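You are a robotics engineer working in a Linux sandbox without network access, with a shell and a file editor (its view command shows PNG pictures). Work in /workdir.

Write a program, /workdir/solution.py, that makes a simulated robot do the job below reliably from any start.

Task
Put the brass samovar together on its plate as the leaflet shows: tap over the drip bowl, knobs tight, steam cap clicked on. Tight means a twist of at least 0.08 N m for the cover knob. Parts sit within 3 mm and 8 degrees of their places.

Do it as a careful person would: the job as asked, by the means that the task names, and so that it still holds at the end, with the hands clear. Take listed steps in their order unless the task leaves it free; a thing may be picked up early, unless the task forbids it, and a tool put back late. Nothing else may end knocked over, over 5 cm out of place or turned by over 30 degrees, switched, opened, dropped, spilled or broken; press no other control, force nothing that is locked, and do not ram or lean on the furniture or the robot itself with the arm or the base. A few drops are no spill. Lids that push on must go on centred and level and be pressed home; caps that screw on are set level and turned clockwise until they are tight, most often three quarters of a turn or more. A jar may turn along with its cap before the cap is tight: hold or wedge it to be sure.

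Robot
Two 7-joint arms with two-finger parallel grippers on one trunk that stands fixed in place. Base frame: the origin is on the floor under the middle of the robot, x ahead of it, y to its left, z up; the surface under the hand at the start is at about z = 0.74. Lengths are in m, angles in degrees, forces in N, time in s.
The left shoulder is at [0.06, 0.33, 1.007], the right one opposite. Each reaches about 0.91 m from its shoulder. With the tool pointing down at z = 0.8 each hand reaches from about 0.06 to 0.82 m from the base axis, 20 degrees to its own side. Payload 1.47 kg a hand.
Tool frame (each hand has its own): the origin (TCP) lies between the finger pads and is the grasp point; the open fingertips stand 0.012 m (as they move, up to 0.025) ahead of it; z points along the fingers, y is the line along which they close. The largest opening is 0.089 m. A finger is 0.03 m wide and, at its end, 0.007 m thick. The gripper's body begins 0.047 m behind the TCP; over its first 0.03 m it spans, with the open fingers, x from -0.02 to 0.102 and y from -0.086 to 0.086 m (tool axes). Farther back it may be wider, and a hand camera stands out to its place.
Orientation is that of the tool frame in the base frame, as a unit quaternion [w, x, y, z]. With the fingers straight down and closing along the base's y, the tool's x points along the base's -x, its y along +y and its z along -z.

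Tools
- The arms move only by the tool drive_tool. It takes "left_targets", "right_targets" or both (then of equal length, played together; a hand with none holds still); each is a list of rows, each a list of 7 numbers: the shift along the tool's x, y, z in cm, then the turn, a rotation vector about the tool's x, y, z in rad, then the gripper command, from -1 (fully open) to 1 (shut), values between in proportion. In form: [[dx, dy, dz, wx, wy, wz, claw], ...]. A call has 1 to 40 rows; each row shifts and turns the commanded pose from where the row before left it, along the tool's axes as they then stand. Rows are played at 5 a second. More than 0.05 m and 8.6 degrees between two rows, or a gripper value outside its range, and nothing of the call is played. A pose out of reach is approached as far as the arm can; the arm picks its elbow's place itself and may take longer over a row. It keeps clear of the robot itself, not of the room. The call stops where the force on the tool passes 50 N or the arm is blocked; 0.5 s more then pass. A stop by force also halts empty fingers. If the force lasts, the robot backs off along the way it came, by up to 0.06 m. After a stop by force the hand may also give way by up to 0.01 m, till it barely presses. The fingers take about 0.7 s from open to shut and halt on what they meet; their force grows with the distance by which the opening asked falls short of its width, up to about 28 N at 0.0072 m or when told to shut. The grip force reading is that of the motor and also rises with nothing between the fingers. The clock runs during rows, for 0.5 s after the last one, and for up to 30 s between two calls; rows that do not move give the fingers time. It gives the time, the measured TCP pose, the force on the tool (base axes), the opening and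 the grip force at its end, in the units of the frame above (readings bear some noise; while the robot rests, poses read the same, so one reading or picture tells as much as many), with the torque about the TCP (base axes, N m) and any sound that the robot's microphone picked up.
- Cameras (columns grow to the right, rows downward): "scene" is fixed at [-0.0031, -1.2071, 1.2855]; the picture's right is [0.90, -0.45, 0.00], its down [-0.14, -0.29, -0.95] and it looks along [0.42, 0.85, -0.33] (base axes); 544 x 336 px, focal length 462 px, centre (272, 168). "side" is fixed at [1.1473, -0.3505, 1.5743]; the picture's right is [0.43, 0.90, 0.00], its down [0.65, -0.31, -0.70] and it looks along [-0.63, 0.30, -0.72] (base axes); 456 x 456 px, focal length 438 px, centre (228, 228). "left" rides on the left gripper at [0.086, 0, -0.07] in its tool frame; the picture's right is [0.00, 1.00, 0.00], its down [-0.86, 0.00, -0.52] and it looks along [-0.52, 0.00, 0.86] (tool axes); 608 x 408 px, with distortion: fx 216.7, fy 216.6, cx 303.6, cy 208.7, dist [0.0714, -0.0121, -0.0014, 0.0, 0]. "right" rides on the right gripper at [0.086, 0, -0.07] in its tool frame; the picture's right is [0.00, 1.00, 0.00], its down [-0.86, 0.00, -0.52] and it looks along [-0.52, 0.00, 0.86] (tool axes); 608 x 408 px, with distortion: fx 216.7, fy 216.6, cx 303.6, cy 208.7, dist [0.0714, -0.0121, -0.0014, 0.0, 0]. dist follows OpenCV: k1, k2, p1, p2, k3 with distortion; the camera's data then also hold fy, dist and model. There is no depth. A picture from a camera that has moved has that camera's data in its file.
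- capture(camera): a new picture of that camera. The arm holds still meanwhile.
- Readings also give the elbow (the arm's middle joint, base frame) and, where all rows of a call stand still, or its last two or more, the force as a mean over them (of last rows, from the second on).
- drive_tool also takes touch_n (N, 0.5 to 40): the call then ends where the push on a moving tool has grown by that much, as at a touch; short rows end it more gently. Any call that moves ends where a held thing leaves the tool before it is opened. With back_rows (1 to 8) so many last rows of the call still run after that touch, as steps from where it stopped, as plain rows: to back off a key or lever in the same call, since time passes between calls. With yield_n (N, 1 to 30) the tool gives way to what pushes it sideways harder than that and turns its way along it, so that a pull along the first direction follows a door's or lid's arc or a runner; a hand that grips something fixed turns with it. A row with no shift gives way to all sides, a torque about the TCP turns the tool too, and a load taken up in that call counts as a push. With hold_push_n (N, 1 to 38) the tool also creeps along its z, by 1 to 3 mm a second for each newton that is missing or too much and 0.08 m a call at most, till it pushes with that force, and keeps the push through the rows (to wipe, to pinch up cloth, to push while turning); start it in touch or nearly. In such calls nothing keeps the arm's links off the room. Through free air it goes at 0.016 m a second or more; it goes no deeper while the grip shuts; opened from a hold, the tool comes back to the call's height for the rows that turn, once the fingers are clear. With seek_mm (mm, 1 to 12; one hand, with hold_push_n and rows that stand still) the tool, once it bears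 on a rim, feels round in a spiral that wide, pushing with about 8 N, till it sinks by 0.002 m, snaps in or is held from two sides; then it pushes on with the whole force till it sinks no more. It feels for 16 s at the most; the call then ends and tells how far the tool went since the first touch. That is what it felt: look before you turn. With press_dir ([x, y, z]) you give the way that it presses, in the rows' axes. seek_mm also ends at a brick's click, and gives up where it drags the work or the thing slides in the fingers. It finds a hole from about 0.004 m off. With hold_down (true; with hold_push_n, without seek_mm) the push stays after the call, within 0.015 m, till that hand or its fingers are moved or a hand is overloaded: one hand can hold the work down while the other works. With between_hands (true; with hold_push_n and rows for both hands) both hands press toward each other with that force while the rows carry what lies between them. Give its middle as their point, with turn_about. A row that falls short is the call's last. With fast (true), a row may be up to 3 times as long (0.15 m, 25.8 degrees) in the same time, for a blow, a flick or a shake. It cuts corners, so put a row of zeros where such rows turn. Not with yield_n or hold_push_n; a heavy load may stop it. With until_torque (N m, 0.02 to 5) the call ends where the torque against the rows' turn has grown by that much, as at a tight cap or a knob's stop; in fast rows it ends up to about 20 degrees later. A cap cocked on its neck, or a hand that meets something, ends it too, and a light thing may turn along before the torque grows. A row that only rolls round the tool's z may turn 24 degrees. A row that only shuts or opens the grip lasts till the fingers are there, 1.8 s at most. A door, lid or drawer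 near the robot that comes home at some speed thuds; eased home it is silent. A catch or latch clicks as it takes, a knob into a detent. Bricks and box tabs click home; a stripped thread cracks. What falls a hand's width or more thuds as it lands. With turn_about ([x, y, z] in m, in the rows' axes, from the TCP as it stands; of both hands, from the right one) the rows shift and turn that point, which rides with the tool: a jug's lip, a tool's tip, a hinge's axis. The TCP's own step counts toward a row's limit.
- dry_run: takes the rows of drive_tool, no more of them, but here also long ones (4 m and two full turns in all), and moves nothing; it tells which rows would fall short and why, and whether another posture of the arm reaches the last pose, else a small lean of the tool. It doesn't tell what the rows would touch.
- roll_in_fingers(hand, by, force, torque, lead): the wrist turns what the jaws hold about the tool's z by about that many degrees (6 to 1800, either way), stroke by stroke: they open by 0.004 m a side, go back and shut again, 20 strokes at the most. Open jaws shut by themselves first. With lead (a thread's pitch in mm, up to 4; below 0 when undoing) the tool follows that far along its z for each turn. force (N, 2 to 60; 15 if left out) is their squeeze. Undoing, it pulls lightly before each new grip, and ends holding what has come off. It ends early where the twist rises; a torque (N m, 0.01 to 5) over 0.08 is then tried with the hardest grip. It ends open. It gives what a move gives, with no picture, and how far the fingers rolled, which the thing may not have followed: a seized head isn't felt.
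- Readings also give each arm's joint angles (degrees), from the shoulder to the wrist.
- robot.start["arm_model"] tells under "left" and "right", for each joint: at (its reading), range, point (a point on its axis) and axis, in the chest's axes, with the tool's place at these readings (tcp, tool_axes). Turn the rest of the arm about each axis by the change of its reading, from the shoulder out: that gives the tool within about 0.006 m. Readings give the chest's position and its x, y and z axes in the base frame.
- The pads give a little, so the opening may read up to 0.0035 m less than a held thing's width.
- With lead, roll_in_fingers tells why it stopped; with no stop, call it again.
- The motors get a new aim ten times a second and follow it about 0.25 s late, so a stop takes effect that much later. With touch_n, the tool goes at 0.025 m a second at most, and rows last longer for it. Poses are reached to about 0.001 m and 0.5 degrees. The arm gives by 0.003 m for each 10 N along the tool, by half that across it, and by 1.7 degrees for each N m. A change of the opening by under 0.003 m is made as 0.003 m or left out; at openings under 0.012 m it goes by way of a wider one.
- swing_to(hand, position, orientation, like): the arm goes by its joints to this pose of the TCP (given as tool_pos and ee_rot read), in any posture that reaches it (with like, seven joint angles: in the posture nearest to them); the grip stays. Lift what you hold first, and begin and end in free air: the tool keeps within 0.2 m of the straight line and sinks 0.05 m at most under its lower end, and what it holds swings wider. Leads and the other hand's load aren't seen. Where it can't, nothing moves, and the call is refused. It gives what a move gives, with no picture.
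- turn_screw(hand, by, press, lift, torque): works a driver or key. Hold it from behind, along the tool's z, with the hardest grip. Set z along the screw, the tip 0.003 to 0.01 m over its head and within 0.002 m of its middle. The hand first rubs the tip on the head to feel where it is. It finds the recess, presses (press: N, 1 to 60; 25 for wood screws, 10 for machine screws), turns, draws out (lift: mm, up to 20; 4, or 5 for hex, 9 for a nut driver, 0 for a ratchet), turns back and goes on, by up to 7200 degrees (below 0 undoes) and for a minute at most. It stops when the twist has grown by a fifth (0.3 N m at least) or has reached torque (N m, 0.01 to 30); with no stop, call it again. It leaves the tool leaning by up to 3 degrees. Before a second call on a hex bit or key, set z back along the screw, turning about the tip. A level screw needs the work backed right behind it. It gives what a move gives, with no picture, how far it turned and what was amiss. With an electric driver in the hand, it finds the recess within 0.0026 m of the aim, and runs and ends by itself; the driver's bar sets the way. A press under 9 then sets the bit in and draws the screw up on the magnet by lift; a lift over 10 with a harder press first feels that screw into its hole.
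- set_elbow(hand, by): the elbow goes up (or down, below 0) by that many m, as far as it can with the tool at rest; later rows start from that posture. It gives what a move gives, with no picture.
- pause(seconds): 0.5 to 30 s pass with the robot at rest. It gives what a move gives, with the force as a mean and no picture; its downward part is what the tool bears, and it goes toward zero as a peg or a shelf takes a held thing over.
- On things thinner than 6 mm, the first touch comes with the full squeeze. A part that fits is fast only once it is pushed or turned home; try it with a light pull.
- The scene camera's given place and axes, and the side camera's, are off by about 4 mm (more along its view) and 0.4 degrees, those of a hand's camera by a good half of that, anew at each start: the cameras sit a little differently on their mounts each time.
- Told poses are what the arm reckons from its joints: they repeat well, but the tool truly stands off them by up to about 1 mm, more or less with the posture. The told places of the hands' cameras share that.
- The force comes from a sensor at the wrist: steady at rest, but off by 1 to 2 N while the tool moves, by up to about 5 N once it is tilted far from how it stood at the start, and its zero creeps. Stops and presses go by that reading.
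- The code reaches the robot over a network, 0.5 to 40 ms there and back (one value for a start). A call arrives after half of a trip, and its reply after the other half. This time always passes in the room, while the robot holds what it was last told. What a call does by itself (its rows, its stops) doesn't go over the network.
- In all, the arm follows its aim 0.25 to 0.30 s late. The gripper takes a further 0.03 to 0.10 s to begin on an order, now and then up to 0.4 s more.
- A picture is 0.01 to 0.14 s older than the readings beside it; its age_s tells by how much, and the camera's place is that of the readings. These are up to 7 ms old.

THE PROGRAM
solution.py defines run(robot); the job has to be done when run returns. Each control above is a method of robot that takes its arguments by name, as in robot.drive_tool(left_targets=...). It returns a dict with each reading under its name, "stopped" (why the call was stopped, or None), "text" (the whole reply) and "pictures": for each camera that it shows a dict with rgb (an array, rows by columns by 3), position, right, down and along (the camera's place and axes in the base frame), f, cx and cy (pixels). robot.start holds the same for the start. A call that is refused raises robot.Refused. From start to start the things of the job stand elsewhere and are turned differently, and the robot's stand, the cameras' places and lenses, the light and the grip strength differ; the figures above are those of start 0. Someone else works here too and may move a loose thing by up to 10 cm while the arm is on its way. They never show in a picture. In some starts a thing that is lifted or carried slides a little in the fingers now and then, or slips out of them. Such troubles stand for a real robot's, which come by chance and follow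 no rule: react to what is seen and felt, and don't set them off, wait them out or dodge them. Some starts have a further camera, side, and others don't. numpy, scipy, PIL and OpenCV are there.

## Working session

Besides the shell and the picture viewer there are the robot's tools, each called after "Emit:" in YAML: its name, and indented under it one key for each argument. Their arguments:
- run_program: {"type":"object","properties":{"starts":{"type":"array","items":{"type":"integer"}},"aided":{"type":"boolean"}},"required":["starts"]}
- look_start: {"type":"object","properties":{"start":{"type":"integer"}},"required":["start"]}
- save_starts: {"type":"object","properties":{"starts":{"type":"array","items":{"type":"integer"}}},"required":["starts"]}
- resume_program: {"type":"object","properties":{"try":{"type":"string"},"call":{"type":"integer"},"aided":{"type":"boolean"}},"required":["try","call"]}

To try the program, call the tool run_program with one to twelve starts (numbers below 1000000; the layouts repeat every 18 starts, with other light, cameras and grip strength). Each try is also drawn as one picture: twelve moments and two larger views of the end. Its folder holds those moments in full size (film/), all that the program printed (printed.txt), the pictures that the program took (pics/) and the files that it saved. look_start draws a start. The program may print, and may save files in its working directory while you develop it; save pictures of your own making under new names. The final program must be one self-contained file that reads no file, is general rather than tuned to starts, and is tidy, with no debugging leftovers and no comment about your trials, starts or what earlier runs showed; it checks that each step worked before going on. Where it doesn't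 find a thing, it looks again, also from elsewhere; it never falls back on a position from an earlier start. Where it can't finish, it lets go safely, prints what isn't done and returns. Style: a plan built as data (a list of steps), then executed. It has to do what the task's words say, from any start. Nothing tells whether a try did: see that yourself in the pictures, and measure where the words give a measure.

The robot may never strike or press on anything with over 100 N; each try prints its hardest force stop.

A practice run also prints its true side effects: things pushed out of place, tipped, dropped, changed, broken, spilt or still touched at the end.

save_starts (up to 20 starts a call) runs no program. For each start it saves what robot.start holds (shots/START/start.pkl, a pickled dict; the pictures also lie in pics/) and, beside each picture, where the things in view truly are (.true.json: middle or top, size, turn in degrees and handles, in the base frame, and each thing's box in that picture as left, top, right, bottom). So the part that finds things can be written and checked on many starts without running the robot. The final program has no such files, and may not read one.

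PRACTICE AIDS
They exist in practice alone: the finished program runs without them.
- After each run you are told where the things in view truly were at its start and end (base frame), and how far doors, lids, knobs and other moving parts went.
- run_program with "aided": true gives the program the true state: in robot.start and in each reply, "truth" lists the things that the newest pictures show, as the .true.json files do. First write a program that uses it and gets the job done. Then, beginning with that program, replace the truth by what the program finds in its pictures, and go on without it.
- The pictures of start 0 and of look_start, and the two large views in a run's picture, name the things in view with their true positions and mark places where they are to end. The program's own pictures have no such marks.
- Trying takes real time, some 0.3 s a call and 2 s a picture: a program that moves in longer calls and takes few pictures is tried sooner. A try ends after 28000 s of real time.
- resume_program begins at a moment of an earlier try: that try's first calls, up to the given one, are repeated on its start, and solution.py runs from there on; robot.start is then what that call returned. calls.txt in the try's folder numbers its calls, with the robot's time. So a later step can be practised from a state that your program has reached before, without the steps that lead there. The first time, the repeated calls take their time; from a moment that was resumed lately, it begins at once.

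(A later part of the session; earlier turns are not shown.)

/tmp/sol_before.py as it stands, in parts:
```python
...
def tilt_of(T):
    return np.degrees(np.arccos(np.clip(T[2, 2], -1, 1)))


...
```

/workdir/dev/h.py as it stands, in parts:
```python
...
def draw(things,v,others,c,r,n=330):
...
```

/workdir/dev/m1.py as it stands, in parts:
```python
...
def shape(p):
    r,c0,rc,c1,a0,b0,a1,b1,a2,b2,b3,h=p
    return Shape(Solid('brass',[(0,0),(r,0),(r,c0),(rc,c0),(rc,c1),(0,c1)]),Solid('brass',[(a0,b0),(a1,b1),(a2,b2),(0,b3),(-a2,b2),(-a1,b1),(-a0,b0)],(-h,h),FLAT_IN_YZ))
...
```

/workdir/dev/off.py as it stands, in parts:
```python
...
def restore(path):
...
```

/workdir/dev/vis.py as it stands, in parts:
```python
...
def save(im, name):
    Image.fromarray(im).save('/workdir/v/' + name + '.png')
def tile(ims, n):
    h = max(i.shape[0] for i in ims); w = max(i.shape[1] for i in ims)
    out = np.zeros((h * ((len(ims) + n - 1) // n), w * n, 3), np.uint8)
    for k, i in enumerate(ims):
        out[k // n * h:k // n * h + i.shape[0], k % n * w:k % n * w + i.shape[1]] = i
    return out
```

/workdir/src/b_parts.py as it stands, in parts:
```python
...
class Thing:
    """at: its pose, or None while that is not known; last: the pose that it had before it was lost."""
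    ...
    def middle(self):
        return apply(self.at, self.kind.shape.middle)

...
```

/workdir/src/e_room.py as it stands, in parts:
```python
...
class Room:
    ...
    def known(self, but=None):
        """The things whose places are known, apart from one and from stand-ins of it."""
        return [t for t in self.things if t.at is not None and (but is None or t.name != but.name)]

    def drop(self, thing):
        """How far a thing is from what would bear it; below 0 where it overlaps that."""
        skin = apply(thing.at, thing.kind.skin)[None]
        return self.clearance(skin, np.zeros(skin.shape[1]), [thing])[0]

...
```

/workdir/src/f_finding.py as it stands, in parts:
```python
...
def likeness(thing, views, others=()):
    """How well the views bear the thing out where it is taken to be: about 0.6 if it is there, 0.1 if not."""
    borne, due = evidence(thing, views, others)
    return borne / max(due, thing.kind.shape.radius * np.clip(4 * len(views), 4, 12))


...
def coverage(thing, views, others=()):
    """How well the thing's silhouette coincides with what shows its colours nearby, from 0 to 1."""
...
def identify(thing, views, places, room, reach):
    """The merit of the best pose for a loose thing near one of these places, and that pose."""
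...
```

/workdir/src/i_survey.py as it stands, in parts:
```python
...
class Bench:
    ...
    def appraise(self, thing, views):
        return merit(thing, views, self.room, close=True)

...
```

```bash
cd /workdir; cat src/l_fitter.py; cat dev/off.py; cat dev/show2.py; cat dev/h.py
```

```text
# ---------------------------------------------------------------- the steps of the plan

class Fitter(Mover):
    """Carries out the plan. done: the steps that have been carried out and still hold."""

    def __init__(self, robot):
        super().__init__(robot)
        self.done = set()

    # ---- putting a part in its seat

    def choose(self, seat):
        """The loose part that goes most easily to a seat, and the arm that is to look at it."""
        for thing in self.loose:
            if thing.at is None and thing not in self.room.missing:
                with suppress(Setback):
                    self.find(thing)
        free = [t for t in self.loose if t.kind.name == seat.part and t not in self.seated.values()]
        if all(thing.at is None for thing in free):
            self.find(free[0])
        free = sorted((t for t in free if t.at is not None), key=lambda t: distance(t.at, self.goal(seat)))
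        if distance(free[0].at, self.goal(seat)) < 0.04:
            free = free[:1]
        found = [(way, thing) for thing in free for way in self.transfers(thing, seat)[:1]]
        if not found:
            return free[0], None
        way, thing = min(found, key=lambda pair: pair[0].cost)
        return thing, way.arm

    def advance(self, thing, seat, arm=None):
        """Take a thing to its seat, or else to a lay-by; views of it if it is in its seat."""
        there, views = self.examine(thing, arm)
        if not there:
            thing.lose()
            views = self.find(thing)
        if seat and self.at_home(thing, seat, seat.proud):
            return views
        stop, ways = self.plan(thing, seat)
        way = self.take(thing, ways, views)
        watching = self.place(way.arm, stop)
        self.let_go(way.arm, way.hold.gap)
        return [arm.view() for arm in (way.arm, way.arm.other)[:1 + watching]] if stop is seat else None

    def clear(self):
        """Move the parts that lie on the plate or behind it, where the samovar will bar the way to them."""
        for thing in self.loose:
            if thing.at is not None and thing.kind.name not in ('foot', 'bowl', 'tank'):
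                x, y, _ = apply(inverse(self.plate.at), thing.middle)
                if abs(y) < SHADOW and x > 0 or self.plate.kind.shape.distance(np.array([(x, y, 0)]))[0] < 0.02:
                    self.advance(thing, None)

    def put(self, name):
        seat = SEATS[name]
        thing, arm = self.choose(seat)
        self.link.sounds.clear()
        for _ in range(5):
            if views := self.advance(thing, seat, arm):
                self.check(name, thing, views, seat.proud)
                self.seated[name] = thing
                return
        raise Setback(f'the {thing.name} could not be brought into a useful position')

    def home(self, thing, seat, proud):
        """Of the poses in the seat and up to proud (mm) above it, the one nearest to the thing."""
        goal = self.goal(seat)
        return shift(Z * np.clip((thing.at - goal)[2, 3], 0, proud * MM)) @ goal

    def at_home(self, thing, seat, proud):
        """Whether a thing is in its seat. At the right height it cannot stand close beside a deep one."""
        home = self.home(thing, seat, proud)
        off = inverse(home) @ nearest_alike(thing.kind, thing.at, home)
        return (np.hypot(*off[:2, 3]) < (0.005 if seat.depth > 6 else 0.003) and abs(off[2, 3]) < 0.003
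                and tilt_of(off) < 6.5 and abs(heading(off[:3, 0])) < 5)

    def sits(self, thing, seat, proud, views):
        """Fit a part to these views; whether they show it in its seat."""
        others = self.room.known()
        if thing.kind.body:
            spin_about_axis(thing, views, others, 8)
        fit({thing: belief((0.001, 0.001, 0.0015), (1, 1, 2))}, views, others)
        return self.at_home(thing, seat, proud) and borne_out(thing, views, others) > 0.25

    def check(self, name, thing, views, proud):
        """Make sure that a part is in its seat, with a closer look at it and its base in case of doubt."""
        seat, before = SEATS[name], thing.at
        if not self.sits(thing, seat, proud, views):
            thing.at, views = before, []
            for arm in self.arms:
                views += self.look(arm, thing.marks(), 0.12 + 1.2 * thing.kind.shape.radius, (25, 40, 10, 60), views, [thing])
            self.follow(seat.base, views, 10)
            track(thing, belief(0.002, 4), views, self.room.known())
            if not self.sits(thing, seat, proud, views):
                raise Setback(f'the {name} is not in its seat')
        home = self.home(thing, seat, proud)
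        thing.at = nearest_alike(thing.kind, align(thing.at[:3, 2], Z, thing.middle) @ thing.at, home)
        thing.at = shift(Z * (home - thing.at)[2, 3]) @ thing.at

    # ---- the steam cap

    def clicked(self):
        return any('snap' in sound or 'click' in sound for sound in self.link.sounds)

    def click(self, name):
        """Press the cap home, unless it has clicked as it was put on."""
        cap = self.seated[name]
        if not self.clicked():
            arm = self.press(cap)
            if not self.clicked():
                raise Setback(f'the {name} did not click')
            self.check(name, cap, [arm.view()], 0)

    def press(self, cap):
        """Press on the cap, with the shut fingers' tips where they reach it, harder and harder until it clicks; the arm."""
        for hold in PRESS:
            if ways := [way for arm in self.arms for way in holds_in_place(arm, cap, hold)[0]]:
                break
        else:
            raise Setback(f'no way to press the {cap.name}')
        ways.sort(key=lambda way: way.cost + self.staleness(way) + way.arm.effort(way.back))
        self.park(ways[0].arm.other)
        way = self.come_near(cap, ways)
        arm = way.arm
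        self.close_in(cap, way)
        free, start = arm.reading('wrist_force')[2], arm.tool
        if hold.width:
            arm.grip(hold.width * MM)
        for _ in range(18):
            if self.clicked() or arm.reading('wrist_force')[2] - free > 20 or distance(arm.tool, start) > 0.007:
                break
            arm.glide(shift(-Z * 0.001) @ arm.aim)
        arm.unload()
        self.let_go(arm, hold.gap)
        arm.set_gap(0.03)
        return arm

    # ---- the knobs

    def tighten(self, name):
        """Screw a knob down with one hand while the other one holds the cover by its cap or its other knob."""
        knob = self.seated[name]
        anchors = [t for t in self.seated.values() if t.kind.name in STEADY and t is not knob]
        standing, knob.at = knob.at, shift(Z * (self.goal(SEATS[name]) - knob.at)[2, 3]) @ knob.at
        for arm in self.arms:
            arm.set_gap(0.029)
        found = [twist for arm in self.arms for twist in twists(arm, knob, anchors)]
        knob.at = standing
        if not found:
            raise Setback(f'no way to turn the {name}')
        _, way, angle, anchor, steady = min(found, key=lambda t: t[0] + self.staleness(t[1]) + self.staleness(t[4]))
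        arm = way.arm
        self.park(arm)
        self.come_near(anchor, [steady])
        self.come_near(knob, [way])
        self.refit(anchor)
        self.close_in(anchor, steady)
        arm.other.grip(steady.hold.width * MM)
        self.refit(knob)
        knob.at = shift(Z * (way.at - knob.at)[2, 3]) @ knob.at
        self.close_in(knob, way)
        tight = self.wind(arm, knob.middle, angle)
        self.let_go(arm, TWIST.gap)
        self.let_go(arm.other, steady.hold.gap)
        views = [arm.view(), arm.other.view()]
        self.follow('cover', views, 8)
        self.check(name, knob, views, 0 if tight else SEATS[name].proud)
        if not tight:
            raise Setback(f'the {name} did not get tight')

    def refit(self, thing):
        """Fit a small upright part on the cover to both cameras' views."""
        fit({thing: belief(0.0015, 0.05)}, [arm.view() for arm in self.arms], self.room.known())

    def stroke(self, arm, axis, angle):
        """Grip, turn clockwise about the upright through axis, let go and turn back; the twist at the stroke's end."""
        def twist():
            return (arm.reading('moment') + np.cross(arm.tool[:3, 3] - axis, arm.reading('wrist_force')))[2]

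        start = arm.aim
        step = np.clip(7 / np.sqrt(np.hypot(*start[:2, 2]) + 0.05), 8, 22)
        angles = np.linspace(0, angle, int(angle / step) + 2)
        arc = np.array([shift(-Z * PITCH * a / 360) @ turn(Z, -a, axis) @ start for a in angles])
        arm.claw = 1.0
        stopped = arm.drive(arc, fast=True)
        strained, gripped = twist(), abs(arm.gap - TWIST.width * MM) < 0.003
        arm.set_gap(TWIST.gap)
        strained -= twist()
        if stopped or not gripped or arm.drive(arc[-2::-1], fast=True):
            raise Setback('the knob could not be turned')
        return strained

    def wind(self, arm, axis, angle):
        """Turn a knob in strokes of this angle, in short and uneven ones once it resists; whether it got tight."""
        felt, wound = [0], 0
        while wound < 360 * TURNS:
            sweep = angle if max(felt[-2:]) < 0.6 * TIGHT else 12 + 7 * len(felt) % 30
            felt.append(self.stroke(arm, axis, sweep))
            wound += sweep
            if sum(twist > 1.25 * TIGHT for twist in felt[-5:]) > 1:
                return True
        return False

    # ---- the whole

    def inspect(self):
        """Look the samovar over from both sides. An outer part that has left its seat is to be put there anew."""
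        parts = {name: thing for name, thing in self.seated.items() if name in SEATS}
        points, views = np.concatenate([thing.marks()[::3] for thing in (self.plate, *parts.values())]), []
        for arm in self.arms:
            views += self.look(arm, points, 0.2 + 0.4 * np.ptp(points[:, 2]), (30, 45, 15), views, [self.plate, *parts.values()])
        if borne_out(self.plate, views, self.room.known()) < 0.25:
            self.find_plate(views)
        for name in parts:
            self.follow(name, views, 8)
        bearing = {base for name in parts for base in (SEATS[name].base, SEATS[name].guide)}
        for name, thing in parts.items():
            if name not in bearing and borne_out(thing, views, self.room.known()) < 0.25:
                try:
                    self.check(name, thing, views, SEATS[name].proud)
                except Setback as setback:
                    print(setback)
                    del self.seated[name]
                    self.done -= {step for step in self.done if name in step}

    def work(self, plan):
        """Carry out the steps in their order, each with some tries; the steps that are left undone."""
        tries = Counter()
        while left := [step for step in plan if step not in self.done]:
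            step = left[0]
            if tries[step] == TRIES:
                break
            tries[step] += 1
            try:
                getattr(self, step[0])(*step[1:])
                if all(earlier in self.done for earlier in plan[:plan.index(step)]):
                    self.done.add(step)
                self.tried.clear()
            except Exception as setback:
                print(f"{' '.join(step)}: {setback}")
                if not isinstance(setback, Snag):
                    self.room.snags.clear()
                self.withdraw()
                if plan[0] in self.done:
                    with suppress(Exception):
                        self.inspect()
        self.withdraw()
        return left


def run(robot):
    left = Fitter(robot).work(PLAN)
    print('Not done: ' + ', '.join(' '.join(step) for step in left) if left else 'The samovar is put together.')
from ov import *
exec(compile(open('/workdir/dev/h.py').read(),'/workdir/dev/h.py','exec'))
class Kin:
    """kinematic stand-in for the robot"""
    Refused=KeyError
    def __init__(s,readings,model,n=0):
        s.base=pickle.load(open('../shots/0/start.pkl','rb')); s.start=dict(s.base,**readings); s.start['arm_model']=model; s.model=model; s.r=dict(s.start,stopped=None); s.n=n; s.t=0; s.calls=0; s.B=None
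    def arm(s,h): return s.B.arms[h=='right']
    def put(s,h,q):
        T=s.arm(h).chain.forward(q[None])[0][0]; s.r=dict(s.r); s.r[h+'_joint angles']=q; s.r[h+'_tool_pos']=T[:3,3]; s.r[h+'_ee_rot']=Rotation.from_matrix(T[:3,:3]).as_quat(scalar_first=True); s.calls+=1; return s.r
    def swing_to(s,hand,position,orientation,like):
        s.t+=.6+abs(np.array(like)-s.r[hand+'_joint angles']).max()/50; return s.put(hand,np.array(like))
    def drive_tool(s,**k):
        h='left' if 'left_targets' in k else 'right'; a=s.arm(h); q=np.array(s.r[h+'_joint angles']); T=a.chain.forward(q[None])[0][0]
        for r in k[h+'_targets']:
            T=T@pose(spin(r[3:6])[:3,:3],np.array(r[:3])/100); q,g=a.chain.follow(q[None],T[None]); q=q[0]; s.t+=.2
            if not g[0]: s.bad=getattr(s,'bad',0)+1
        s.t+=.5; s.r=dict(s.r); s.r[h+'_finger_gap']=max(OPEN*(1-r[6])/2,getattr(s,'width',0) if r[6]>.99 else 0); return s.put(h,q)
    def capture(s,camera): s.pics=getattr(s,'pics',0)+1; return s.base
def restore(path):
    S=pickle.load(open('../runs/'+path,'rb')); V=None
    if isinstance(S,tuple): S,names,V=S
    k=Kin(S['readings'],S['model'],S['n']); B=k.B=Fitter(k); load_state(B,S)
    if V is None: return B
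    out=[]
    for d in V:
        v=View.__new__(View); v.__dict__.update(d); del v.__dict__['bustle']; v.camera=Camera(**d['camera']); v.fingers=[Thing('finger',KINDS['pad'],f) for f in d['fingers']]; out.append(v)
    N={t.name:t for t in B.room.things}
    return B,[N[n] for n in names],out
import sys,glob
from vis import *
ims=[]
for a in sys.argv[2:]:
  for f in sorted(glob.glob(f'/workdir/runs/{a}.png')):
    im=np.array(Image.open(f))
    for k in range(im.shape[1]//im.shape[0]):
        p=cv2.resize(im[:,k*im.shape[0]:(k+1)*im.shape[0]],(220,220),interpolation=cv2.INTER_AREA); cv2.putText(p,f.split('/')[-1][:-4],(3,14),0,.45,(255,255,255),1); ims.append(p)
save(tile(ims[:int(sys.argv[1])],6),'a')
# ---- practice harness
import pickle, time, os, sys, json, traceback
from PIL import Image
TRUE_NAMES={'keyhole plate':'plate','samovar foot':'foot','drip bowl':'bowl','samovar tank':'tank','tap lever':'lever','fire tube':'tube','tank cover':'cover','side handle':'handle','chimney crown':'crown','little teapot':'pot','little teapot top':'lid','cover knob':'knob','steam cap':'cap'}
LIMIT=7500
class Enough(BaseException): pass
class Spy:
    def __init__(s, robot, n=0):
        s.r=robot; s.n=n; s.start=robot.start; s.Refused=robot.Refused; s.log=open('log.txt','a'); s.truth=None; s.t0=time.time()
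    def __getattr__(s, name):
        def call(**k):
            try: r=getattr(s.r,name)(**k)
            except s.Refused as e:
                print('REFUSED',name,np.round(k.get('like',0)),e,file=s.log,flush=True); raise
            s.n+=1
            if time.time()-s.t0>LIMIT: raise Enough
            if r.get('truth'): s.truth=r['truth']
            side=k.get('hand') or k.get('camera') or ('left' if 'left_targets' in k else 'right')
            o={a:b for a,b in k.items() if not a.endswith('targets') and a not in('position','orientation','like','hand','camera')}
            rows=k.get(side+'_targets'); d=f"{len(rows)}x{np.round(np.sum(rows,0)[:6],2).tolist()} c{rows[-1][6]:.2f}" if rows else ''
            g=lambda n:r.get(side+'_'+n)
            print(s.n,f"t{r.get('clock')} r{time.time()-s.t0:.0f}",name,side,d,o or '',*([] if name=='capture' else [g('tool_pos'),*([np.round(g('joint angles')).astype(int).tolist()] if name=='swing_to' else []),'F',g('wrist_force'),'M',g('moment'),'gap',g('finger_gap'),g('grasp_force'),(r.get('stopped') or '').split(';')[0],{a:b for a,b in r.items() if 'sound' in a or 'heard' in a} or '']),file=s.log,flush=True)
            if name in('roll_in_fingers',) or 'seek_mm' in k or r.get('stopped') or 'click' in r.get('text','') or 'thud' in r.get('text',''): print('   TEXT',[l for l in r['text'].split('\n') if not l.startswith(('left_','right_','chest','clock','left joints','right joints','stopped in row'))],file=s.log,flush=True)
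            return r
        return call
OLD=['foot','drip bowl','tank','tap lever','left handle','right handle','fire tube','cover','steam cap','left knob','right knob','crown','teapot','teapot top']
def dump_state(B):
    return dict(things={t.name:t.at for t in B.room.things},last={t.name:t.last for t in B.room.things},counter=B.room.counter,seated={n:t.name for n,t in B.seated.items()},steps=set(B.done),
        arms=[dict(rest=a.rest,claw=a.claw,cam=a.camera.__dict__,load=a.load and a.load.name,in_hand=a.in_hand,held_at=a.held_at,aim=a.aim) for a in B.arms],n=B.link.robot.n,
        readings={k:v for k,v in B.link.readings.items() if k!='pictures'},model=B.link.robot.model)
def load_state(B,S):
    N={t.name:t for t in B.room.things}
    for n,a in S['things'].items(): N[n].at=a; N[n].last=S.get('last',{}).get(n)
    B.room.counter=B.board.at[1,3]+.61
    if 'done' in S:
        B.seated.update({OLD[k]:N[n] for k,n in sorted(S['done'].items())}); B.done={('survey',),('clear',)}|{('put',OLD[k]) for k in S['done']}
    else:
        B.seated={k:N[n] for k,n in S['seated'].items()}; B.done=set(S['steps'])
    for a,d in zip(B.arms,S['arms']):
        a.claw=d['claw']; a.camera.__dict__.update(d['cam']); a.load=N.get(d['load']); a.in_hand=d['in_hand']; a.held_at=d.get('held_at',a.gap); a.aim=d.get('aim',a.aim)
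def checkpoint(B,tag):
    pickle.dump(dump_state(B),open(f'state_{B.link.robot.n}.pkl','wb')); print(f'== {tag} at call {B.link.robot.n} clock {B.link.readings["clock"]} real {time.time()-B.link.robot.t0:.0f}',flush=True)
    print('==',tag,file=B.link.robot.log,flush=True)
def draw(things,v,others,c,r,n=330):
    d=unit(c-v.eye[:3,3]); u=unit(np.cross(d,Z if abs(d[2])<.95 else -v.eye[:3,1])); w=np.cross(u,d); F=pose(np.array([u,w,-d]).T,c); res=2*r/n
    j,i=np.meshgrid(np.arange(n)-n/2+.5,np.arange(n)-n/2+.5); uv=v.project(apply(F,np.stack([j*res,-i*res,0*j],-1))).astype(np.float32)-.5
    im=cv2.remap((255*(v.rgb/255.)**.7).astype(np.uint8),uv[...,0],uv[...,1],cv2.INTER_CUBIC); D=np.linalg.norm(c-v.eye[:3,3])
    for t,col in zip(things,[(255,0,0),(0,60,255),(0,200,0),(255,0,255)]*5):
        pts,_=t.kind.shape.edges(apply(inverse(t.at),v.eye[:3,3]),res*5); pts=apply(t.at,pts); pts=pts[v.sees(pts,[o for o in others if o.name!=t.name])]
        q=apply(inverse(F),pts); q=q[:,:2]*(D/(D-q[:,2]))[:,None]/res*[1,-1]+n/2
        for a,b in q.astype(int):
            if 0<=a<n-1 and 0<=b<n-1: im[b:b+2,a:a+2]=col
    return im
def pack(v): return dict(v.__dict__,camera=v.camera.__dict__,fingers=[f.at for f in v.fingers],grains={},tints={},bustle=None)
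def snap(B,tag,things,views,c=None,r=None):
    t=things[0]; c=t.middle if c is None else c; r=r or t.kind.shape.radius*1.25+.008; os.makedirs('dbg',exist_ok=True); name=f'dbg/{B.link.robot.n:03d}_{tag}'
    Image.fromarray(np.concatenate([draw(things,v,B.room.known(),c,r) for v in views],1)).save(name+'.png')
    pickle.dump((dump_state(B),[t.name for t in things],[pack(v) for v in views]),open(name+'.pkl','wb'))
def against_truth(B,thing):
    T=[t for t in B.link.robot.truth or [] if TRUE_NAMES.get(t['name'])==thing.kind.name]
    if not T: return ''
    t=min(T,key=lambda t:np.linalg.norm(thing.middle-t['centre']))
    return f"true-mine {((t['centre']-thing.middle)*1000).round(1)} tilt {t['tilt']}/{tilt_of(thing.at):.1f} yaw {t['yaw']+90}/{heading(thing.at[:3,0]):.1f}"
def hook(cls,name,after):
    f=getattr(cls,name)
    def g(self,*a,**k):
        r=f(self,*a,**k); after(self,r,*a,**k); return r
    setattr(cls,name,g)
def note(B,*a): print('   #',*a,file=B.link.robot.log,flush=True)
def trace(B,tag,things,views,value):
    if not views: return
    snap(B,tag+'_'+things[0].kind.name,things,views)
    note(B,tag,things[0].name,np.round(value,2),*[against_truth(B,t) for t in things])
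def stepper(name):
    f=getattr(Fitter,name)
    def g(self,*a):
        B=self; print('==',name,*a,file=B.link.robot.log,flush=True); c=time.process_time()
        if B.link.robot.n and not B.inner:
            pickle.dump(dump_state(B),open(f'state_{B.link.robot.n}.pkl','wb'))
        n=B.link.robot.n; B.inner+=1
        try: return f(self,*a)
        except Setback as e:
            note(B,'SETBACK',e); raise
        except Exception as e:
            note(B,'BUG',e); traceback.print_exc(file=sys.stdout); raise
        finally:
            B.inner-=1; note(B,f'[{name} {" ".join(a)} {n}-{B.link.robot.n} t{B.link.readings["clock"]:.0f} r{time.time()-B.link.robot.t0:.0f} c{time.process_time()-c:.0f}]')
    setattr(Fitter,name,g)
def hooks():
    Fitter.inner=0
    hook(Bench,'examine',lambda B,r,t,*a:trace(B,'examine',[t],r[1],[r[0],B.appraise(t,r[1]) if r[1] else 0]))
    hook(Mover,'sight',lambda B,r,arm,seat,views:trace(B,'sight',[arm.load]+[B.seated[seat.guide or seat.base]]*(seat.base!='board'),views,r))
    hook(Fitter,'sits',lambda B,r,t,seat,proud,views:(trace(B,'sits',[t],views,[r,borne_out(t,views,B.room.known())]),off:=inverse(B.goal(seat))@nearest_alike(t.kind,t.at,B.goal(seat)),note(B,'off',(off[:3,3]*1000).round(1),round(tilt_of(off),1),round(heading(off[:3,0]),1))))
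    hook(Mover,'lower',lambda B,r,arm,seat,nudge:note(B,'lower',r,((arm.load.at-B.goal(seat))[:3,3]*1000).round(1)))
    hook(Mover,'plan',lambda B,r,t,seat:note(B,'plan',t.name,'seat' if r[0] is seat else f'LAY-BY {r[0].at[:3,3].round(2)} tilt {tilt_of(r[0].at):.0f}',len(r[1]),r[1][0].arm.side,round(r[1][0].cost,1)))
    hook(Mover,'come_near',lambda B,r,t,ways:note(B,'near',t.name,r.arm.side,r.hold.centre,'lean',round(180-tilt_of(r.at@r.grip)),'in part',round(180-tilt_of(r.grip))))
    hook(Fitter,'stroke',lambda B,r,*a:note(B,'stroke',round(r,3),a[2]))
    for n in('survey','clear','put','click','tighten','inspect'): stepper(n)
def begin(robot,resume=None):
    S=resume and pickle.load(open(f'/workdir/runs/{resume}','rb'))
    spy=Spy(robot,S['n'] if S else 0)
    spy.model=S['model'] if S else robot.start['arm_model']
    spy.start=dict(S['readings'] if S else {},**{**robot.start,'arm_model':spy.model})
    B=Fitter(spy); hooks()
    if S: load_state(B,S)
    return B
```

```bash
cd /workdir/dev; ls ../runs/*/dbg/*examine_cap.pkl | wc -l; python3 show2.py 36 '041_start74/dbg/*examine_cap' '041_start72/dbg/*examine_cap' '041_start75/dbg/*examine_cap'; grep -h "examine cap" ../runs/041_start*/log.txt
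```

```text
110
   # examine cap 1 [0.   0.23] true-mine [ -5.7 -31.6  -1.2] tilt 89/138.7 yaw -10.0/-14.3
   # examine cap 1 [0.   0.19] true-mine [-173.5   43.3  -15.4] tilt 90/79.7 yaw 4.0/175.5
   # examine cap 1 [0.   0.36] true-mine [ 228.6 -838.6   10.1] tilt 90/121.4 yaw 4.0/90.0
   # examine cap 1 [1.  0.7] true-mine [ 0.1 -0.3  0.2] tilt 90/90.0 yaw 4.0/89.5
   # examine cap 1 [1.   0.71] true-mine [ 0.2 -0.4  0.2] tilt 90/90.0 yaw 4.0/91.9
   # examine cap 1 [1.   0.62] true-mine [-0.9  0.6  0.2] tilt 90/90.1 yaw 1.0/-8.2
   # examine cap 1 [1.   0.62] true-mine [-0.6  0.3  0.1] tilt 90/90.1 yaw 1.0/-56.9
   # examine cap 1 [0.   0.41] true-mine [-0.1 -2.7 -0.4] tilt 90/90.0 yaw 114.0/96.3
   # examine cap 1 [0.   0.37] true-mine [ 1.1 -2.6 -0.2] tilt 90/90.0 yaw 114.0/-132.5
   # examine cap 1 [0.   0.39] true-mine [ 0.9 -6.3 -0.7] tilt 90/96.4 yaw 114.0/-50.7
   # examine cap 1 [0.   0.24] true-mine [ 73.3 161.5  11.7] tilt 90/90.0 yaw 114.0/-95.6
   # examine cap 1 [1.   0.56] true-mine [ 0.1 -2.5 -0.2] tilt 90/90.0 yaw 114.0/-158.7
   # examine cap 1 [0.   0.31] true-mine [-11.   57.4  -0.1] tilt 90/90.0 yaw 212.0/-53.2
   # examine cap 1 [0.   0.22] true-mine [-138.4  114.7   -1.8] tilt 90/132.8 yaw 212.0/134.8
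   # examine cap 1 [0.   0.25] true-mine [204.  156.4  11.7] tilt 90/89.9 yaw 212.0/-140.1
   # examine cap 1 [1.   0.62] true-mine [ 5.1  0.5 -0.7] tilt 90/97.0 yaw 212.0/30.1
   # examine cap 1 [1.   0.58] true-mine [ 2.6 -0.5 -3.4] tilt 90/8.3 yaw 212.0/0.2
   # examine cap 1 [1.   0.54] true-mine [ 2.2 -1.3 -2. ] tilt 90/120.0 yaw 208.0/-164.2
   # examine cap 1 [1.   0.62] true-mine [0.2 0.1 0.1] tilt 90/90.0 yaw 191.0/108.3
   # examine cap 1 [1.  0.6] true-mine [-0.1 -0.4  0.1] tilt 90/90.0 yaw 11.0/105.1
   # examine cap 1 [1.   0.69] true-mine [0.3 0.3 0. ] tilt 90/90.0 yaw 11.0/99.2
   # examine cap 1 [1.   0.65] true-mine [0.5 0.3 0.3] tilt 90/90.0 yaw 91.0/166.3
   # examine cap 1 [1.   0.75] true-mine [0.3 0.  0.3] tilt 90/90.0 yaw 91.0/159.0
   # examine cap 1 [1.   0.68] true-mine [-0.2 -0.1 -0.4] tilt 90/90.1 yaw -76.0/58.2
   # examine cap 1 [1.   0.57] true-mine [ 0.3 -0.4 -0.5] tilt 90/90.0 yaw 92.0/155.9
   # examine cap 1 [1.   0.59] true-mine [ 0.4 -0.  -0.5] tilt 90/90.0 yaw 92.0/70.7
   # examine cap 1 [1.  0.5] true-mine [ 0.7 -0.1 -0.2] tilt 90/90.0 yaw 198.0/-23.2
   # examine cap 1 [1.   0.72] true-mine [ 0.  -0.5 -0.2] tilt 90/90.0 yaw 249.0/-178.8
   # examine cap 1 [1.   0.61] true-mine [-0.3 -0.2 -0.3] tilt 90/90.0 yaw -79.0/116.5
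   # examine cap 1 [1.   0.57] true-mine [ 0.   0.3 -0.3] tilt 90/90.0 yaw -79.0/14.9
```

View /workdir/v/a.png

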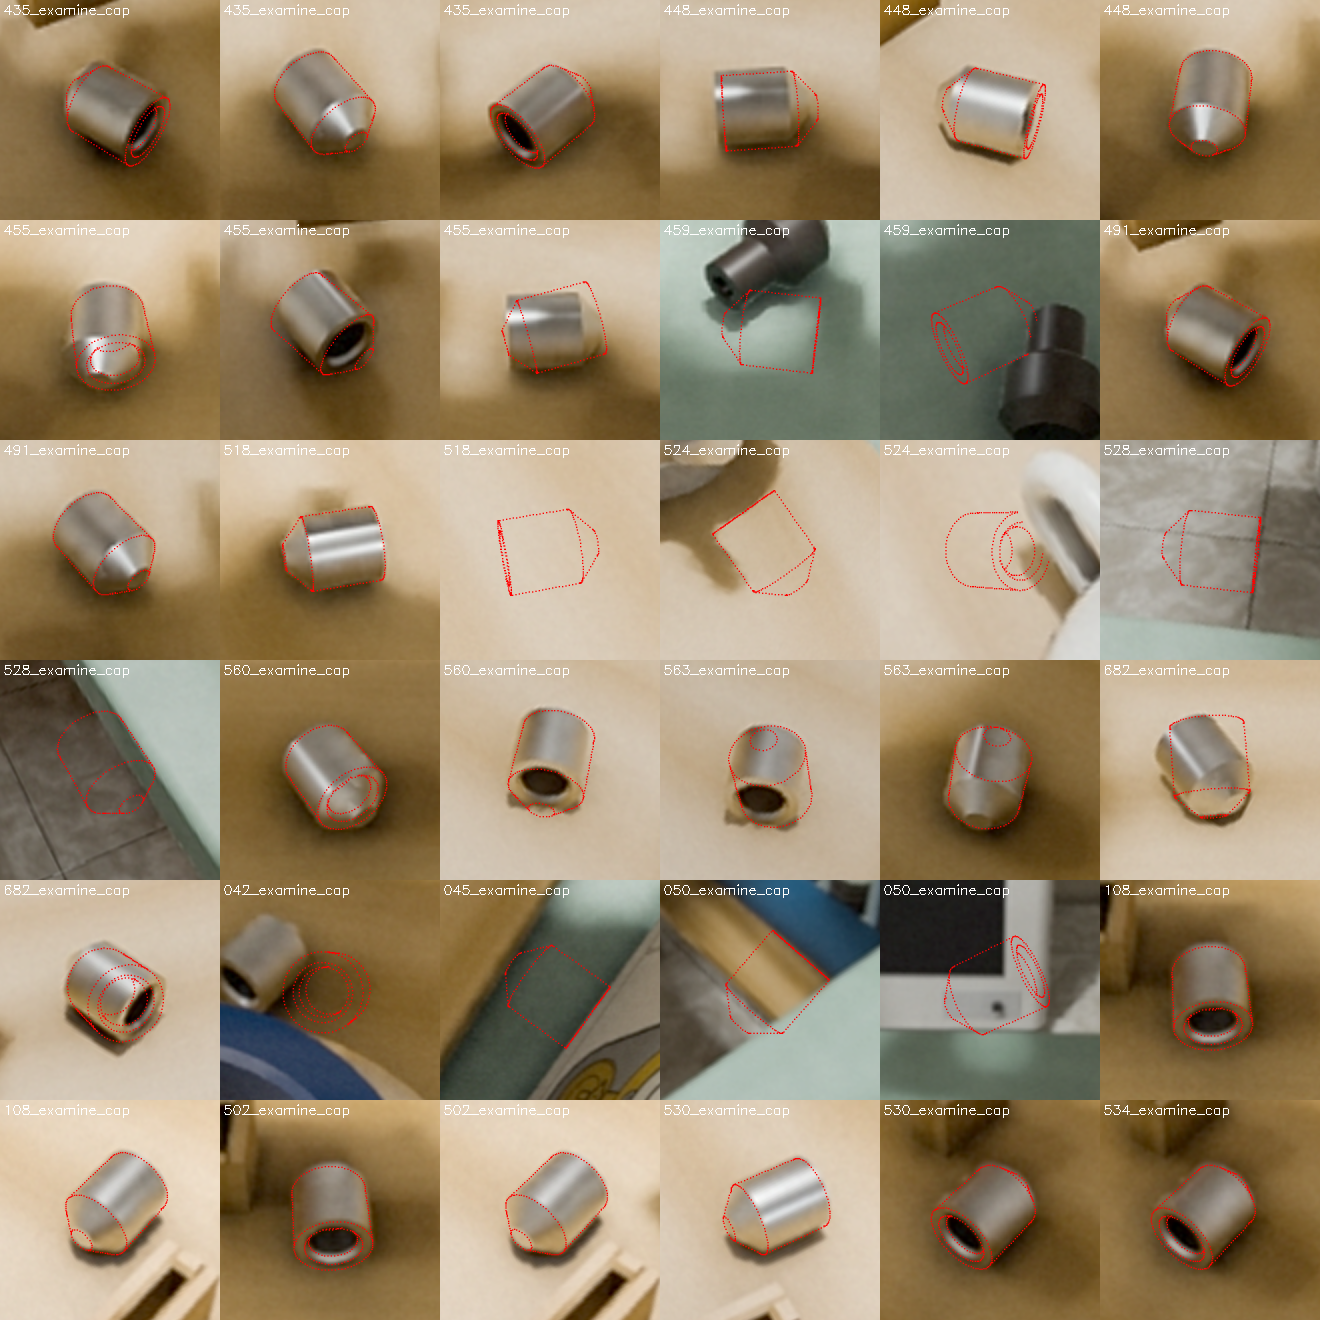

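```bash
cd /workdir/dev; cat ov.py | head -20; cat > c3.py <<'EOF'
from off import *
import glob,sys
for f in sorted(glob.glob('../runs/041_start7[24]/dbg/*examine_cap.pkl')):
    B,(t,),V=restore(f[8:]); o=B.room.known(t)
    print(f[8:],len(V),'edges %.2f cover %.2f drop %.1f merit %.2f'%(likeness(t,V,o),coverage(t,V,o),B.room.drop(t)*1000,B.appraise(t,V)),[round(likeness(t,[v],o),2) for v in V],[round(np.linalg.norm(v.eye[:3,3]-t.middle),2) for v in V],t.middle.round(3))
EOF
python3 c3.py
```

```text
from data import *
NAMES={'keyhole plate':'plate','samovar foot':'foot','drip bowl':'bowl','samovar tank':'tank','tap lever':'lever','fire tube':'tube','tank cover':'cover','side handle':'handle','chimney crown':'crown','little teapot':'pot','little teapot top':'lid','cover knob':'knob','steam cap':'cap','samovar parts board':'board','samovar leaflet':'leaflet'}
def overlay(t,v,n=200,margin=1.2,dots=True,others=(),c=None,r=None):
    c=t.middle if c is None else c; r=t.kind.shape.radius*margin if r is None else r
    d=unit(c-v.eye[:3,3]); u=unit(np.cross(d,-v.eye[:3,1])); w=np.cross(u,d)
    F=pose(np.array([u,w,-d]).T,c); res=r*2/n
    im=plane(v,F,n,n,res,0)
    if dots:
      for t in [t]+list(others):
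        pts,_=t.kind.shape.edges(apply(inverse(t.at),v.eye[:3,3]),res*4); pts=apply(t.at,pts); pts=pts[v.sees(pts,[o for o in others if o is not t])] if len(others) else pts; q=apply(inverse(F),pts); D=np.linalg.norm(c-v.eye[:3,3])
        q=q[:,:2]*(D/(D-q[:,2]))[:,None]/res*[1,-1]+n/2
        for a,b in q.astype(int):
            if 0<=a<n-1 and 0<=b<n-1: im[b:b+1+(n>250),a:a+1+(n>250)]=(0,60,255) if t.kind.shape.solids[0].colour in('brass','copper') and t.kind.name!='handle' else (255,0,0)
    return im
RUNS=[f'007_start{i}' for i in(0,1,2,5,12,13,14,17)]
class Fake:
    Refused=KeyError
    def __init__(s,n): s.start=pickle.load(open(f'../shots/{n%18}/start.pkl','rb'))
def unpack(D,B):
    V=[]
041_start72/dbg/042_examine_cap.pkl 1 edges 0.28 cover 0.00 drop -0.0 merit 0.23 [np.float64(0.28)] [np.float64(0.14)] [ 0.505 -0.302  0.761]
041_start72/dbg/045_examine_cap.pkl 1 edges 0.54 cover 0.00 drop 14.2 merit 0.19 [np.float64(0.54)] [np.float64(0.12)] [ 0.672 -0.423  0.775]
041_start72/dbg/050_examine_cap.pkl 2 edges 0.33 cover 0.26 drop 0.0 merit 0.36 [np.float64(0.53), np.float64(0.12)] [np.float64(0.14), np.float64(0.14)] [0.269 0.459 0.75 ]
041_start72/dbg/108_examine_cap.pkl 2 edges 0.70 cover 0.42 drop 0.1 merit 0.70 [np.float64(0.73), np.float64(0.66)] [np.float64(0.15), np.float64(0.14)] [ 0.498 -0.38   0.76 ]
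041_start72/dbg/502_examine_cap.pkl 2 edges 0.73 cover 0.41 drop 0.1 merit 0.71 [np.float64(0.75), np.float64(0.7)] [np.float64(0.15), np.float64(0.14)] [ 0.498 -0.38   0.76 ]
041_start72/dbg/530_examine_cap.pkl 2 edges 0.55 cover 0.47 drop 0.1 merit 0.62 [np.float64(0.49), np.float64(0.59)] [np.float64(0.14), np.float64(0.15)] [ 0.505 -0.376  0.76 ]
041_start72/dbg/534_examine_cap.pkl 2 edges 0.55 cover 0.48 drop 0.1 merit 0.62 [np.float64(0.59), np.float64(0.5)] [np.float64(0.15), np.float64(0.15)] [ 0.505 -0.375  0.76 ]
041_start74/dbg/435_examine_cap.pkl 3 edges 0.36 cover 0.32 drop 0.3 merit 0.41 [np.float64(0.25), np.float64(0.37), np.float64(0.44)] [np.float64(0.15), np.float64(0.14), np.float64(0.15)] [ 0.642 -0.407  0.76 ]
041_start74/dbg/448_examine_cap.pkl 3 edges 0.29 cover 0.33 drop 0.1 merit 0.37 [np.float64(-0.05), np.float64(0.33), np.float64(0.55)] [np.float64(0.14), np.float64(0.15), np.float64(0.15)] [ 0.641 -0.407  0.76 ]
041_start74/dbg/455_examine_cap.pkl 3 edges 0.32 cover 0.33 drop 0.0 merit 0.39 [np.float64(0.4), np.float64(0.34), np.float64(0.17)] [np.float64(0.15), np.float64(0.15), np.float64(0.15)] [ 0.641 -0.404  0.761]
041_start74/dbg/459_examine_cap.pkl 2 edges 0.17 cover 0.25 drop -0.3 merit 0.24 [np.float64(0.3), np.float64(0.02)] [np.float64(0.14), np.float64(0.15)] [ 0.569 -0.572  0.748]
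041_start74/dbg/491_examine_cap.pkl 2 edges 0.52 cover 0.39 drop 0.1 merit 0.56 [np.float64(0.53), np.float64(0.52)] [np.float64(0.15), np.float64(0.15)] [ 0.642 -0.407  0.76 ]
041_start74/dbg/518_examine_cap.pkl 2 edges 0.24 cover 0.27 drop 0.0 merit 0.31 [np.float64(0.62), np.float64(0.0)] [np.float64(0.15), np.float64(0.14)] [ 0.621 -0.359  0.76 ]
041_start74/dbg/524_examine_cap.pkl 2 edges 0.27 cover 0.06 drop 0.0 merit 0.22 [np.float64(0.5), np.float64(-0.06)] [np.float64(0.14), np.float64(0.2)] [ 0.748 -0.417  0.762]
041_start74/dbg/528_examine_cap.pkl 2 edges 0.30 cover 0.09 drop -0.0 merit 0.25 [np.float64(0.36), np.float64(0.23)] [np.float64(0.16), np.float64(0.14)] [ 0.406 -0.458  0.748]
041_start74/dbg/560_examine_cap.pkl 2 edges 0.53 cover 0.50 drop 0.0 merit 0.62 [np.float64(0.61), np.float64(0.44)] [np.float64(0.15), np.float64(0.15)] [ 0.605 -0.303  0.761]
041_start74/dbg/563_examine_cap.pkl 2 edges 0.50 cover 0.46 drop -0.0 merit 0.58 [np.float64(0.38), np.float64(0.62)] [np.float64(0.14), np.float64(0.14)] [ 0.607 -0.301  0.763]
041_start74/dbg/682_examine_cap.pkl 2 edges 0.49 cover 0.40 drop 0.1 merit 0.54 [np.float64(0.44), np.float64(0.53)] [np.float64(0.14), np.float64(0.15)] [ 0.512 -0.208  0.762]
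```

```bash
cd /workdir/dev; cat lib.py | head -30; cat data.py | head -30; cat ed.py; cat sv.py; cp -r ../src ../src_bak5
```

```text
import glob,os,sys,json,pickle,time
os.environ.setdefault('OPENBLAS_NUM_THREADS','1')
for _f in sorted(glob.glob('/workdir/src/*.py')):
    exec(compile(open(_f).read(),_f,'exec'))
from vis import load,save,tile
def quat_pose(p,q): return pose(Rotation.from_quat([q[1],q[2],q[3],q[0]]).as_matrix(),p)
def camera_pose(picture):
    axes = np.array([picture['right'], picture['down'], picture['along']]).T
    return pose(Rotation.from_matrix(axes).as_matrix(), picture['position'])


from lib import *
def run_views(run):
    fs=sorted(f for f in glob.glob(f'../runs/{run}/pics/*.png') if '/000_' not in f)
    log=pickle.load(open(f'../runs/{run}/log.pkl','rb'))
    V=[]
    for h in('left','right'):
        items=[(f,l) for f,l in zip(fs,log) if l[2]==h]
        if not items: continue
        pics=[dict(l[6],rgb=load(f)['rgb']) for f,l in items]
        told=[inverse(quat_pose(l[3],l[4]))@camera_pose(p) for p,(f,l) in zip(pics,items)]
        tm=pose(Rotation.from_matrix([t[:3,:3] for t in told]).mean().as_matrix(),np.mean([t[:3,3] for t in told],0))
        op=[p for p,(f,l) in zip(pics,items) if len(l)<8 or l[7][h+'_finger_gap']>.088]
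        mount,sup=calibrate_mount(op[:12])
        for p,(f,l) in zip(pics,items):
            tool=camera_pose(p)@inverse(tm)
            v=View(p,tool@mount); v.tool=tool; v.name=l[0]; v.hand=h; v.mount=mount; v.q=l[5]; v.log=l; v.told=tm
            v.free[240:]=0
            V.append(v)
    return V
def truth(s):
    th={}
    for f in sorted(glob.glob(f'../shots/{s}/pics/*.true.json')):
        for t in json.load(open(f))['things']: th[(t['name'],tuple(t['centre']))]=t
    return list(th.values())
def plane(v,T,w,h,res,grid=0.01):
    j,i=np.meshgrid(np.arange(w)-w/2+.5,np.arange(h)-h/2+.5)
    P=apply(T,np.stack([j*res,-i*res,0*j],-1))
    uv=v.project(P).astype(np.float32)-.5
    im=cv2.remap((255*(v.rgb/255.)**.7).astype(np.uint8),uv[...,0],uv[...,1],cv2.INTER_CUBIC)
    if grid:
def sub(p,a,b,n=1):
    p='/workdir/'+p; s=open(p).read(); assert a in s,(p,a); assert n==0 or s.count(a)==n,(p,a,s.count(a)); open(p,'w').write(s.replace(a,b))
def between_marks(p,a,b,new):
    p='/workdir/'+p; s=open(p).read(); i=s.index(a); j=s.index(b,i) if b else len(s); open(p,'w').write(s[:i]+new+s[j:])
from off import *
def survey_views(run):
    st=min(glob.glob(f'../runs/{run}/state_*.pkl'),key=lambda f:int(f.split('_')[-1][:-4])); B=restore(st[8:]); V=[]
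    for f in sorted(glob.glob(f'../runs/{run}/pics/*.png'))[:30]:
        if '/000_' in f or len(V)==14: continue
        p=load(f); a=B.arms['right' in f]; v=View(p,a.camera,camera_pose(p)@inverse(MOUNT)); mask_hand(v,OPEN); V.append(v)
    return B,V
def true_plate(run):
    for l in open(f'../runs/{run}/log.txt'):
        if 'sight foot' in l and l.count('true-mine')==2:
            s=l.split('true-mine')[2]; return np.array(s[s.index('[')+1:s.index(']')].split(),float)*MM
```

```bash
cd /workdir/dev; cat > c4.py <<'EOF'
from off import *
import glob,sys
fs=[f for f in sorted(glob.glob('../runs/*/dbg/*examine_cap.pkl'))]
out={}; ims=[]
for f in fs:
    try: B,(t,),V=restore(f[8:])
    except Exception as e: print(f,'skip',e); continue
    if len(V)<2: continue
    m0=B.appraise(t,V); c=time.process_time()
    r=Thing(t.name,t.kind,identify(t,V,[t.middle],B.room,0.012+t.kind.shape.radius/2)[1]); m=B.appraise(r,V)
    out[f]=(m0,m,t.at,r.at)
    print(len(out),f[8:],len(V),'old %.2f new %.2f'%(m0,m),'axis change %.0f'%np.degrees(np.arccos(np.clip(t.at[:3,2]@r.at[:3,2],-1,1))),'tilt %.0f'%tilt_of(r.at),'move %.1f'%(1000*np.linalg.norm(t.middle-r.middle)),'%.1fs'%(time.process_time()-c),flush=True)
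    im=np.concatenate([draw([r],v,B.room.known(),r.middle,.022,110) for v in V[:2]],1); cv2.putText(im,f'{len(out)} {m:.2f}',(3,12),0,.4,(255,255,255),1); ims.append(im)
pickle.dump(out,open(sys.argv[1]+'.pkl','wb')); save(tile(ims,7),sys.argv[1])
EOF
time python3 c4.py capA 2>&1 | awk '{print}' > a.txt; wc -l a.txt; awk '$10>20 || $7<0.5' a.txt
```

```text
91 a.txt
7 031_start29/dbg/324_examine_cap.pkl 2 old 0.37 new 0.37 axis change 0 tilt 133 move 0.2 0.5s
8 031_start29/dbg/337_examine_cap.pkl 2 old 0.32 new 0.32 axis change 0 tilt 134 move 5.7 0.6s
9 031_start29/dbg/359_examine_cap.pkl 3 old 0.27 new 0.27 axis change 0 tilt 90 move 0.0 0.9s
10 031_start29/dbg/384_examine_cap.pkl 2 old 0.35 new 0.36 axis change 90 tilt 90 move 5.7 0.6s
11 031_start29/dbg/394_examine_cap.pkl 2 old 0.32 new 0.29 axis change 79 tilt 133 move 16.8 0.5s
12 031_start29/dbg/433_examine_cap.pkl 3 old 0.29 new 0.29 axis change 1 tilt 134 move 2.0 0.9s
13 031_start31/dbg/1007_examine_cap.pkl 2 old 0.36 new 0.35 axis change 0 tilt 84 move 0.1 0.5s
14 031_start31/dbg/1014_examine_cap.pkl 3 old 0.28 new 0.28 axis change 0 tilt 90 move 0.0 0.7s
15 031_start31/dbg/1053_examine_cap.pkl 2 old 0.29 new 0.27 axis change 1 tilt 90 move 16.2 0.5s
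16 031_start31/dbg/1077_examine_cap.pkl 2 old 0.36 new 0.32 axis change 2 tilt 7 move 18.9 0.6s
17 031_start31/dbg/1119_examine_cap.pkl 2 old 0.20 new 0.25 axis change 103 tilt 130 move 12.0 0.5s
18 031_start31/dbg/1152_examine_cap.pkl 2 old 0.33 new 0.32 axis change 0 tilt 90 move 0.0 0.5s
19 031_start31/dbg/1159_examine_cap.pkl 2 old 0.33 new 0.33 axis change 0 tilt 134 move 1.9 0.6s
20 031_start31/dbg/1184_examine_cap.pkl 3 old 0.34 new 0.34 axis change 1 tilt 103 move 0.1 0.8s
21 031_start31/dbg/1190_examine_cap.pkl 3 old 0.31 new 0.30 axis change 1 tilt 135 move 1.6 0.8s
22 031_start31/dbg/1231_examine_cap.pkl 3 old 0.28 new 0.28 axis change 178 tilt 90 move 2.7 1.0s
23 031_start31/dbg/1237_examine_cap.pkl 2 old 0.37 new 0.41 axis change 5 tilt 136 move 0.6 0.5s
24 031_start31/dbg/1272_examine_cap.pkl 3 old 0.33 new 0.33 axis change 1 tilt 90 move 0.1 0.7s
25 031_start31/dbg/1278_examine_cap.pkl 2 old 0.23 new 0.30 axis change 122 tilt 133 move 1.4 0.5s
26 031_start31/dbg/1284_examine_cap.pkl 2 old 0.31 new 0.40 axis change 28 tilt 98 move 3.2 0.5s
28 031_start31/dbg/710_examine_cap.pkl 2 old 0.20 new 0.05 axis change 36 tilt 130 move 19.8 0.6s
29 031_start31/dbg/766_examine_cap.pkl 3 old 0.30 new 0.27 axis change 179 tilt 90 move 3.7 0.9s
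30 031_start31/dbg/774_examine_cap.pkl 3 old 0.31 new 0.30 axis change 119 tilt 90 move 8.7 0.7s
31 031_start31/dbg/809_examine_cap.pkl 2 old 0.27 new 0.28 axis change 89 tilt 137 move 20.8 0.5s
32 031_start31/dbg/814_examine_cap.pkl 2 old 0.20 new 0.17 axis change 90 tilt 92 move 6.0 0.6s
33 031_start31/dbg/819_examine_cap.pkl 2 old 0.37 new 0.18 axis change 91 tilt 90 move 22.1 0.4s
34 031_start31/dbg/846_examine_cap.pkl 3 old 0.28 new 0.27 axis change 4 tilt 121 move 5.3 0.8s
35 031_start31/dbg/852_examine_cap.pkl 2 old 0.28 new 0.30 axis change 142 tilt 118 move 5.9 0.6s
36 031_start31/dbg/856_examine_cap.pkl 2 old 0.32 new 0.33 axis change 98 tilt 90 move 2.8 0.5s
37 031_start31/dbg/892_examine_cap.pkl 2 old 0.34 new 0.34 axis change 0 tilt 90 move 0.0 0.5s
38 031_start31/dbg/900_examine_cap.pkl 3 old 0.13 new 0.13 axis change 0 tilt 122 move 0.0 1.1s
39 031_start31/dbg/905_examine_cap.pkl 2 old 0.22 new 0.24 axis change 2 tilt 126 move 0.4 0.5s
40 031_start31/dbg/940_examine_cap.pkl 3 old 0.26 new 0.27 axis change 38 tilt 103 move 18.5 0.7s
41 031_start31/dbg/967_examine_cap.pkl 2 old 0.31 new 0.22 axis change 138 tilt 90 move 4.6 0.5s
42 031_start31/dbg/971_examine_cap.pkl 2 old 0.34 new 0.34 axis change 117 tilt 90 move 8.7 0.5s
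47 034_start25/dbg/292_examine_cap.pkl 2 old 0.59 new 0.52 axis change 179 tilt 90 move 5.1 0.5s
64 041_start72/dbg/050_examine_cap.pkl 2 old 0.36 new 0.36 axis change 0 tilt 121 move 0.1 0.5s
69 041_start74/dbg/435_examine_cap.pkl 3 old 0.41 new 0.41 axis change 0 tilt 90 move 0.0 0.8s
70 041_start74/dbg/448_examine_cap.pkl 3 old 0.37 new 0.34 axis change 60 tilt 124 move 1.9 0.8s
71 041_start74/dbg/455_examine_cap.pkl 3 old 0.39 new 0.37 axis change 9 tilt 90 move 0.6 0.9s
72 041_start74/dbg/459_examine_cap.pkl 2 old 0.24 new 0.24 axis change 134 tilt 83 move 2.5 0.5s
74 041_start74/dbg/518_examine_cap.pkl 2 old 0.31 new 0.25 axis change 47 tilt 136 move 1.7 0.6s
75 041_start74/dbg/524_examine_cap.pkl 2 old 0.22 new 0.17 axis change 12 tilt 129 move 14.0 0.7s
76 041_start74/dbg/528_examine_cap.pkl 2 old 0.25 new 0.25 axis change 0 tilt 90 move 0.1 0.5s
77 041_start74/dbg/560_examine_cap.pkl 2 old 0.62 new 0.63 axis change 22 tilt 117 move 1.1 1.1s
79 041_start74/dbg/682_examine_cap.pkl 2 old 0.54 new 0.48 axis change 5 tilt 125 move 1.0 0.6s
91 041_start87/dbg/424_examine_cap.pkl 2 old 0.57 new 0.59 axis change 78 tilt 140 move 1.2 0.5s
real	1m32.707s
user	1m30.153s
sys	0m0.896s
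```

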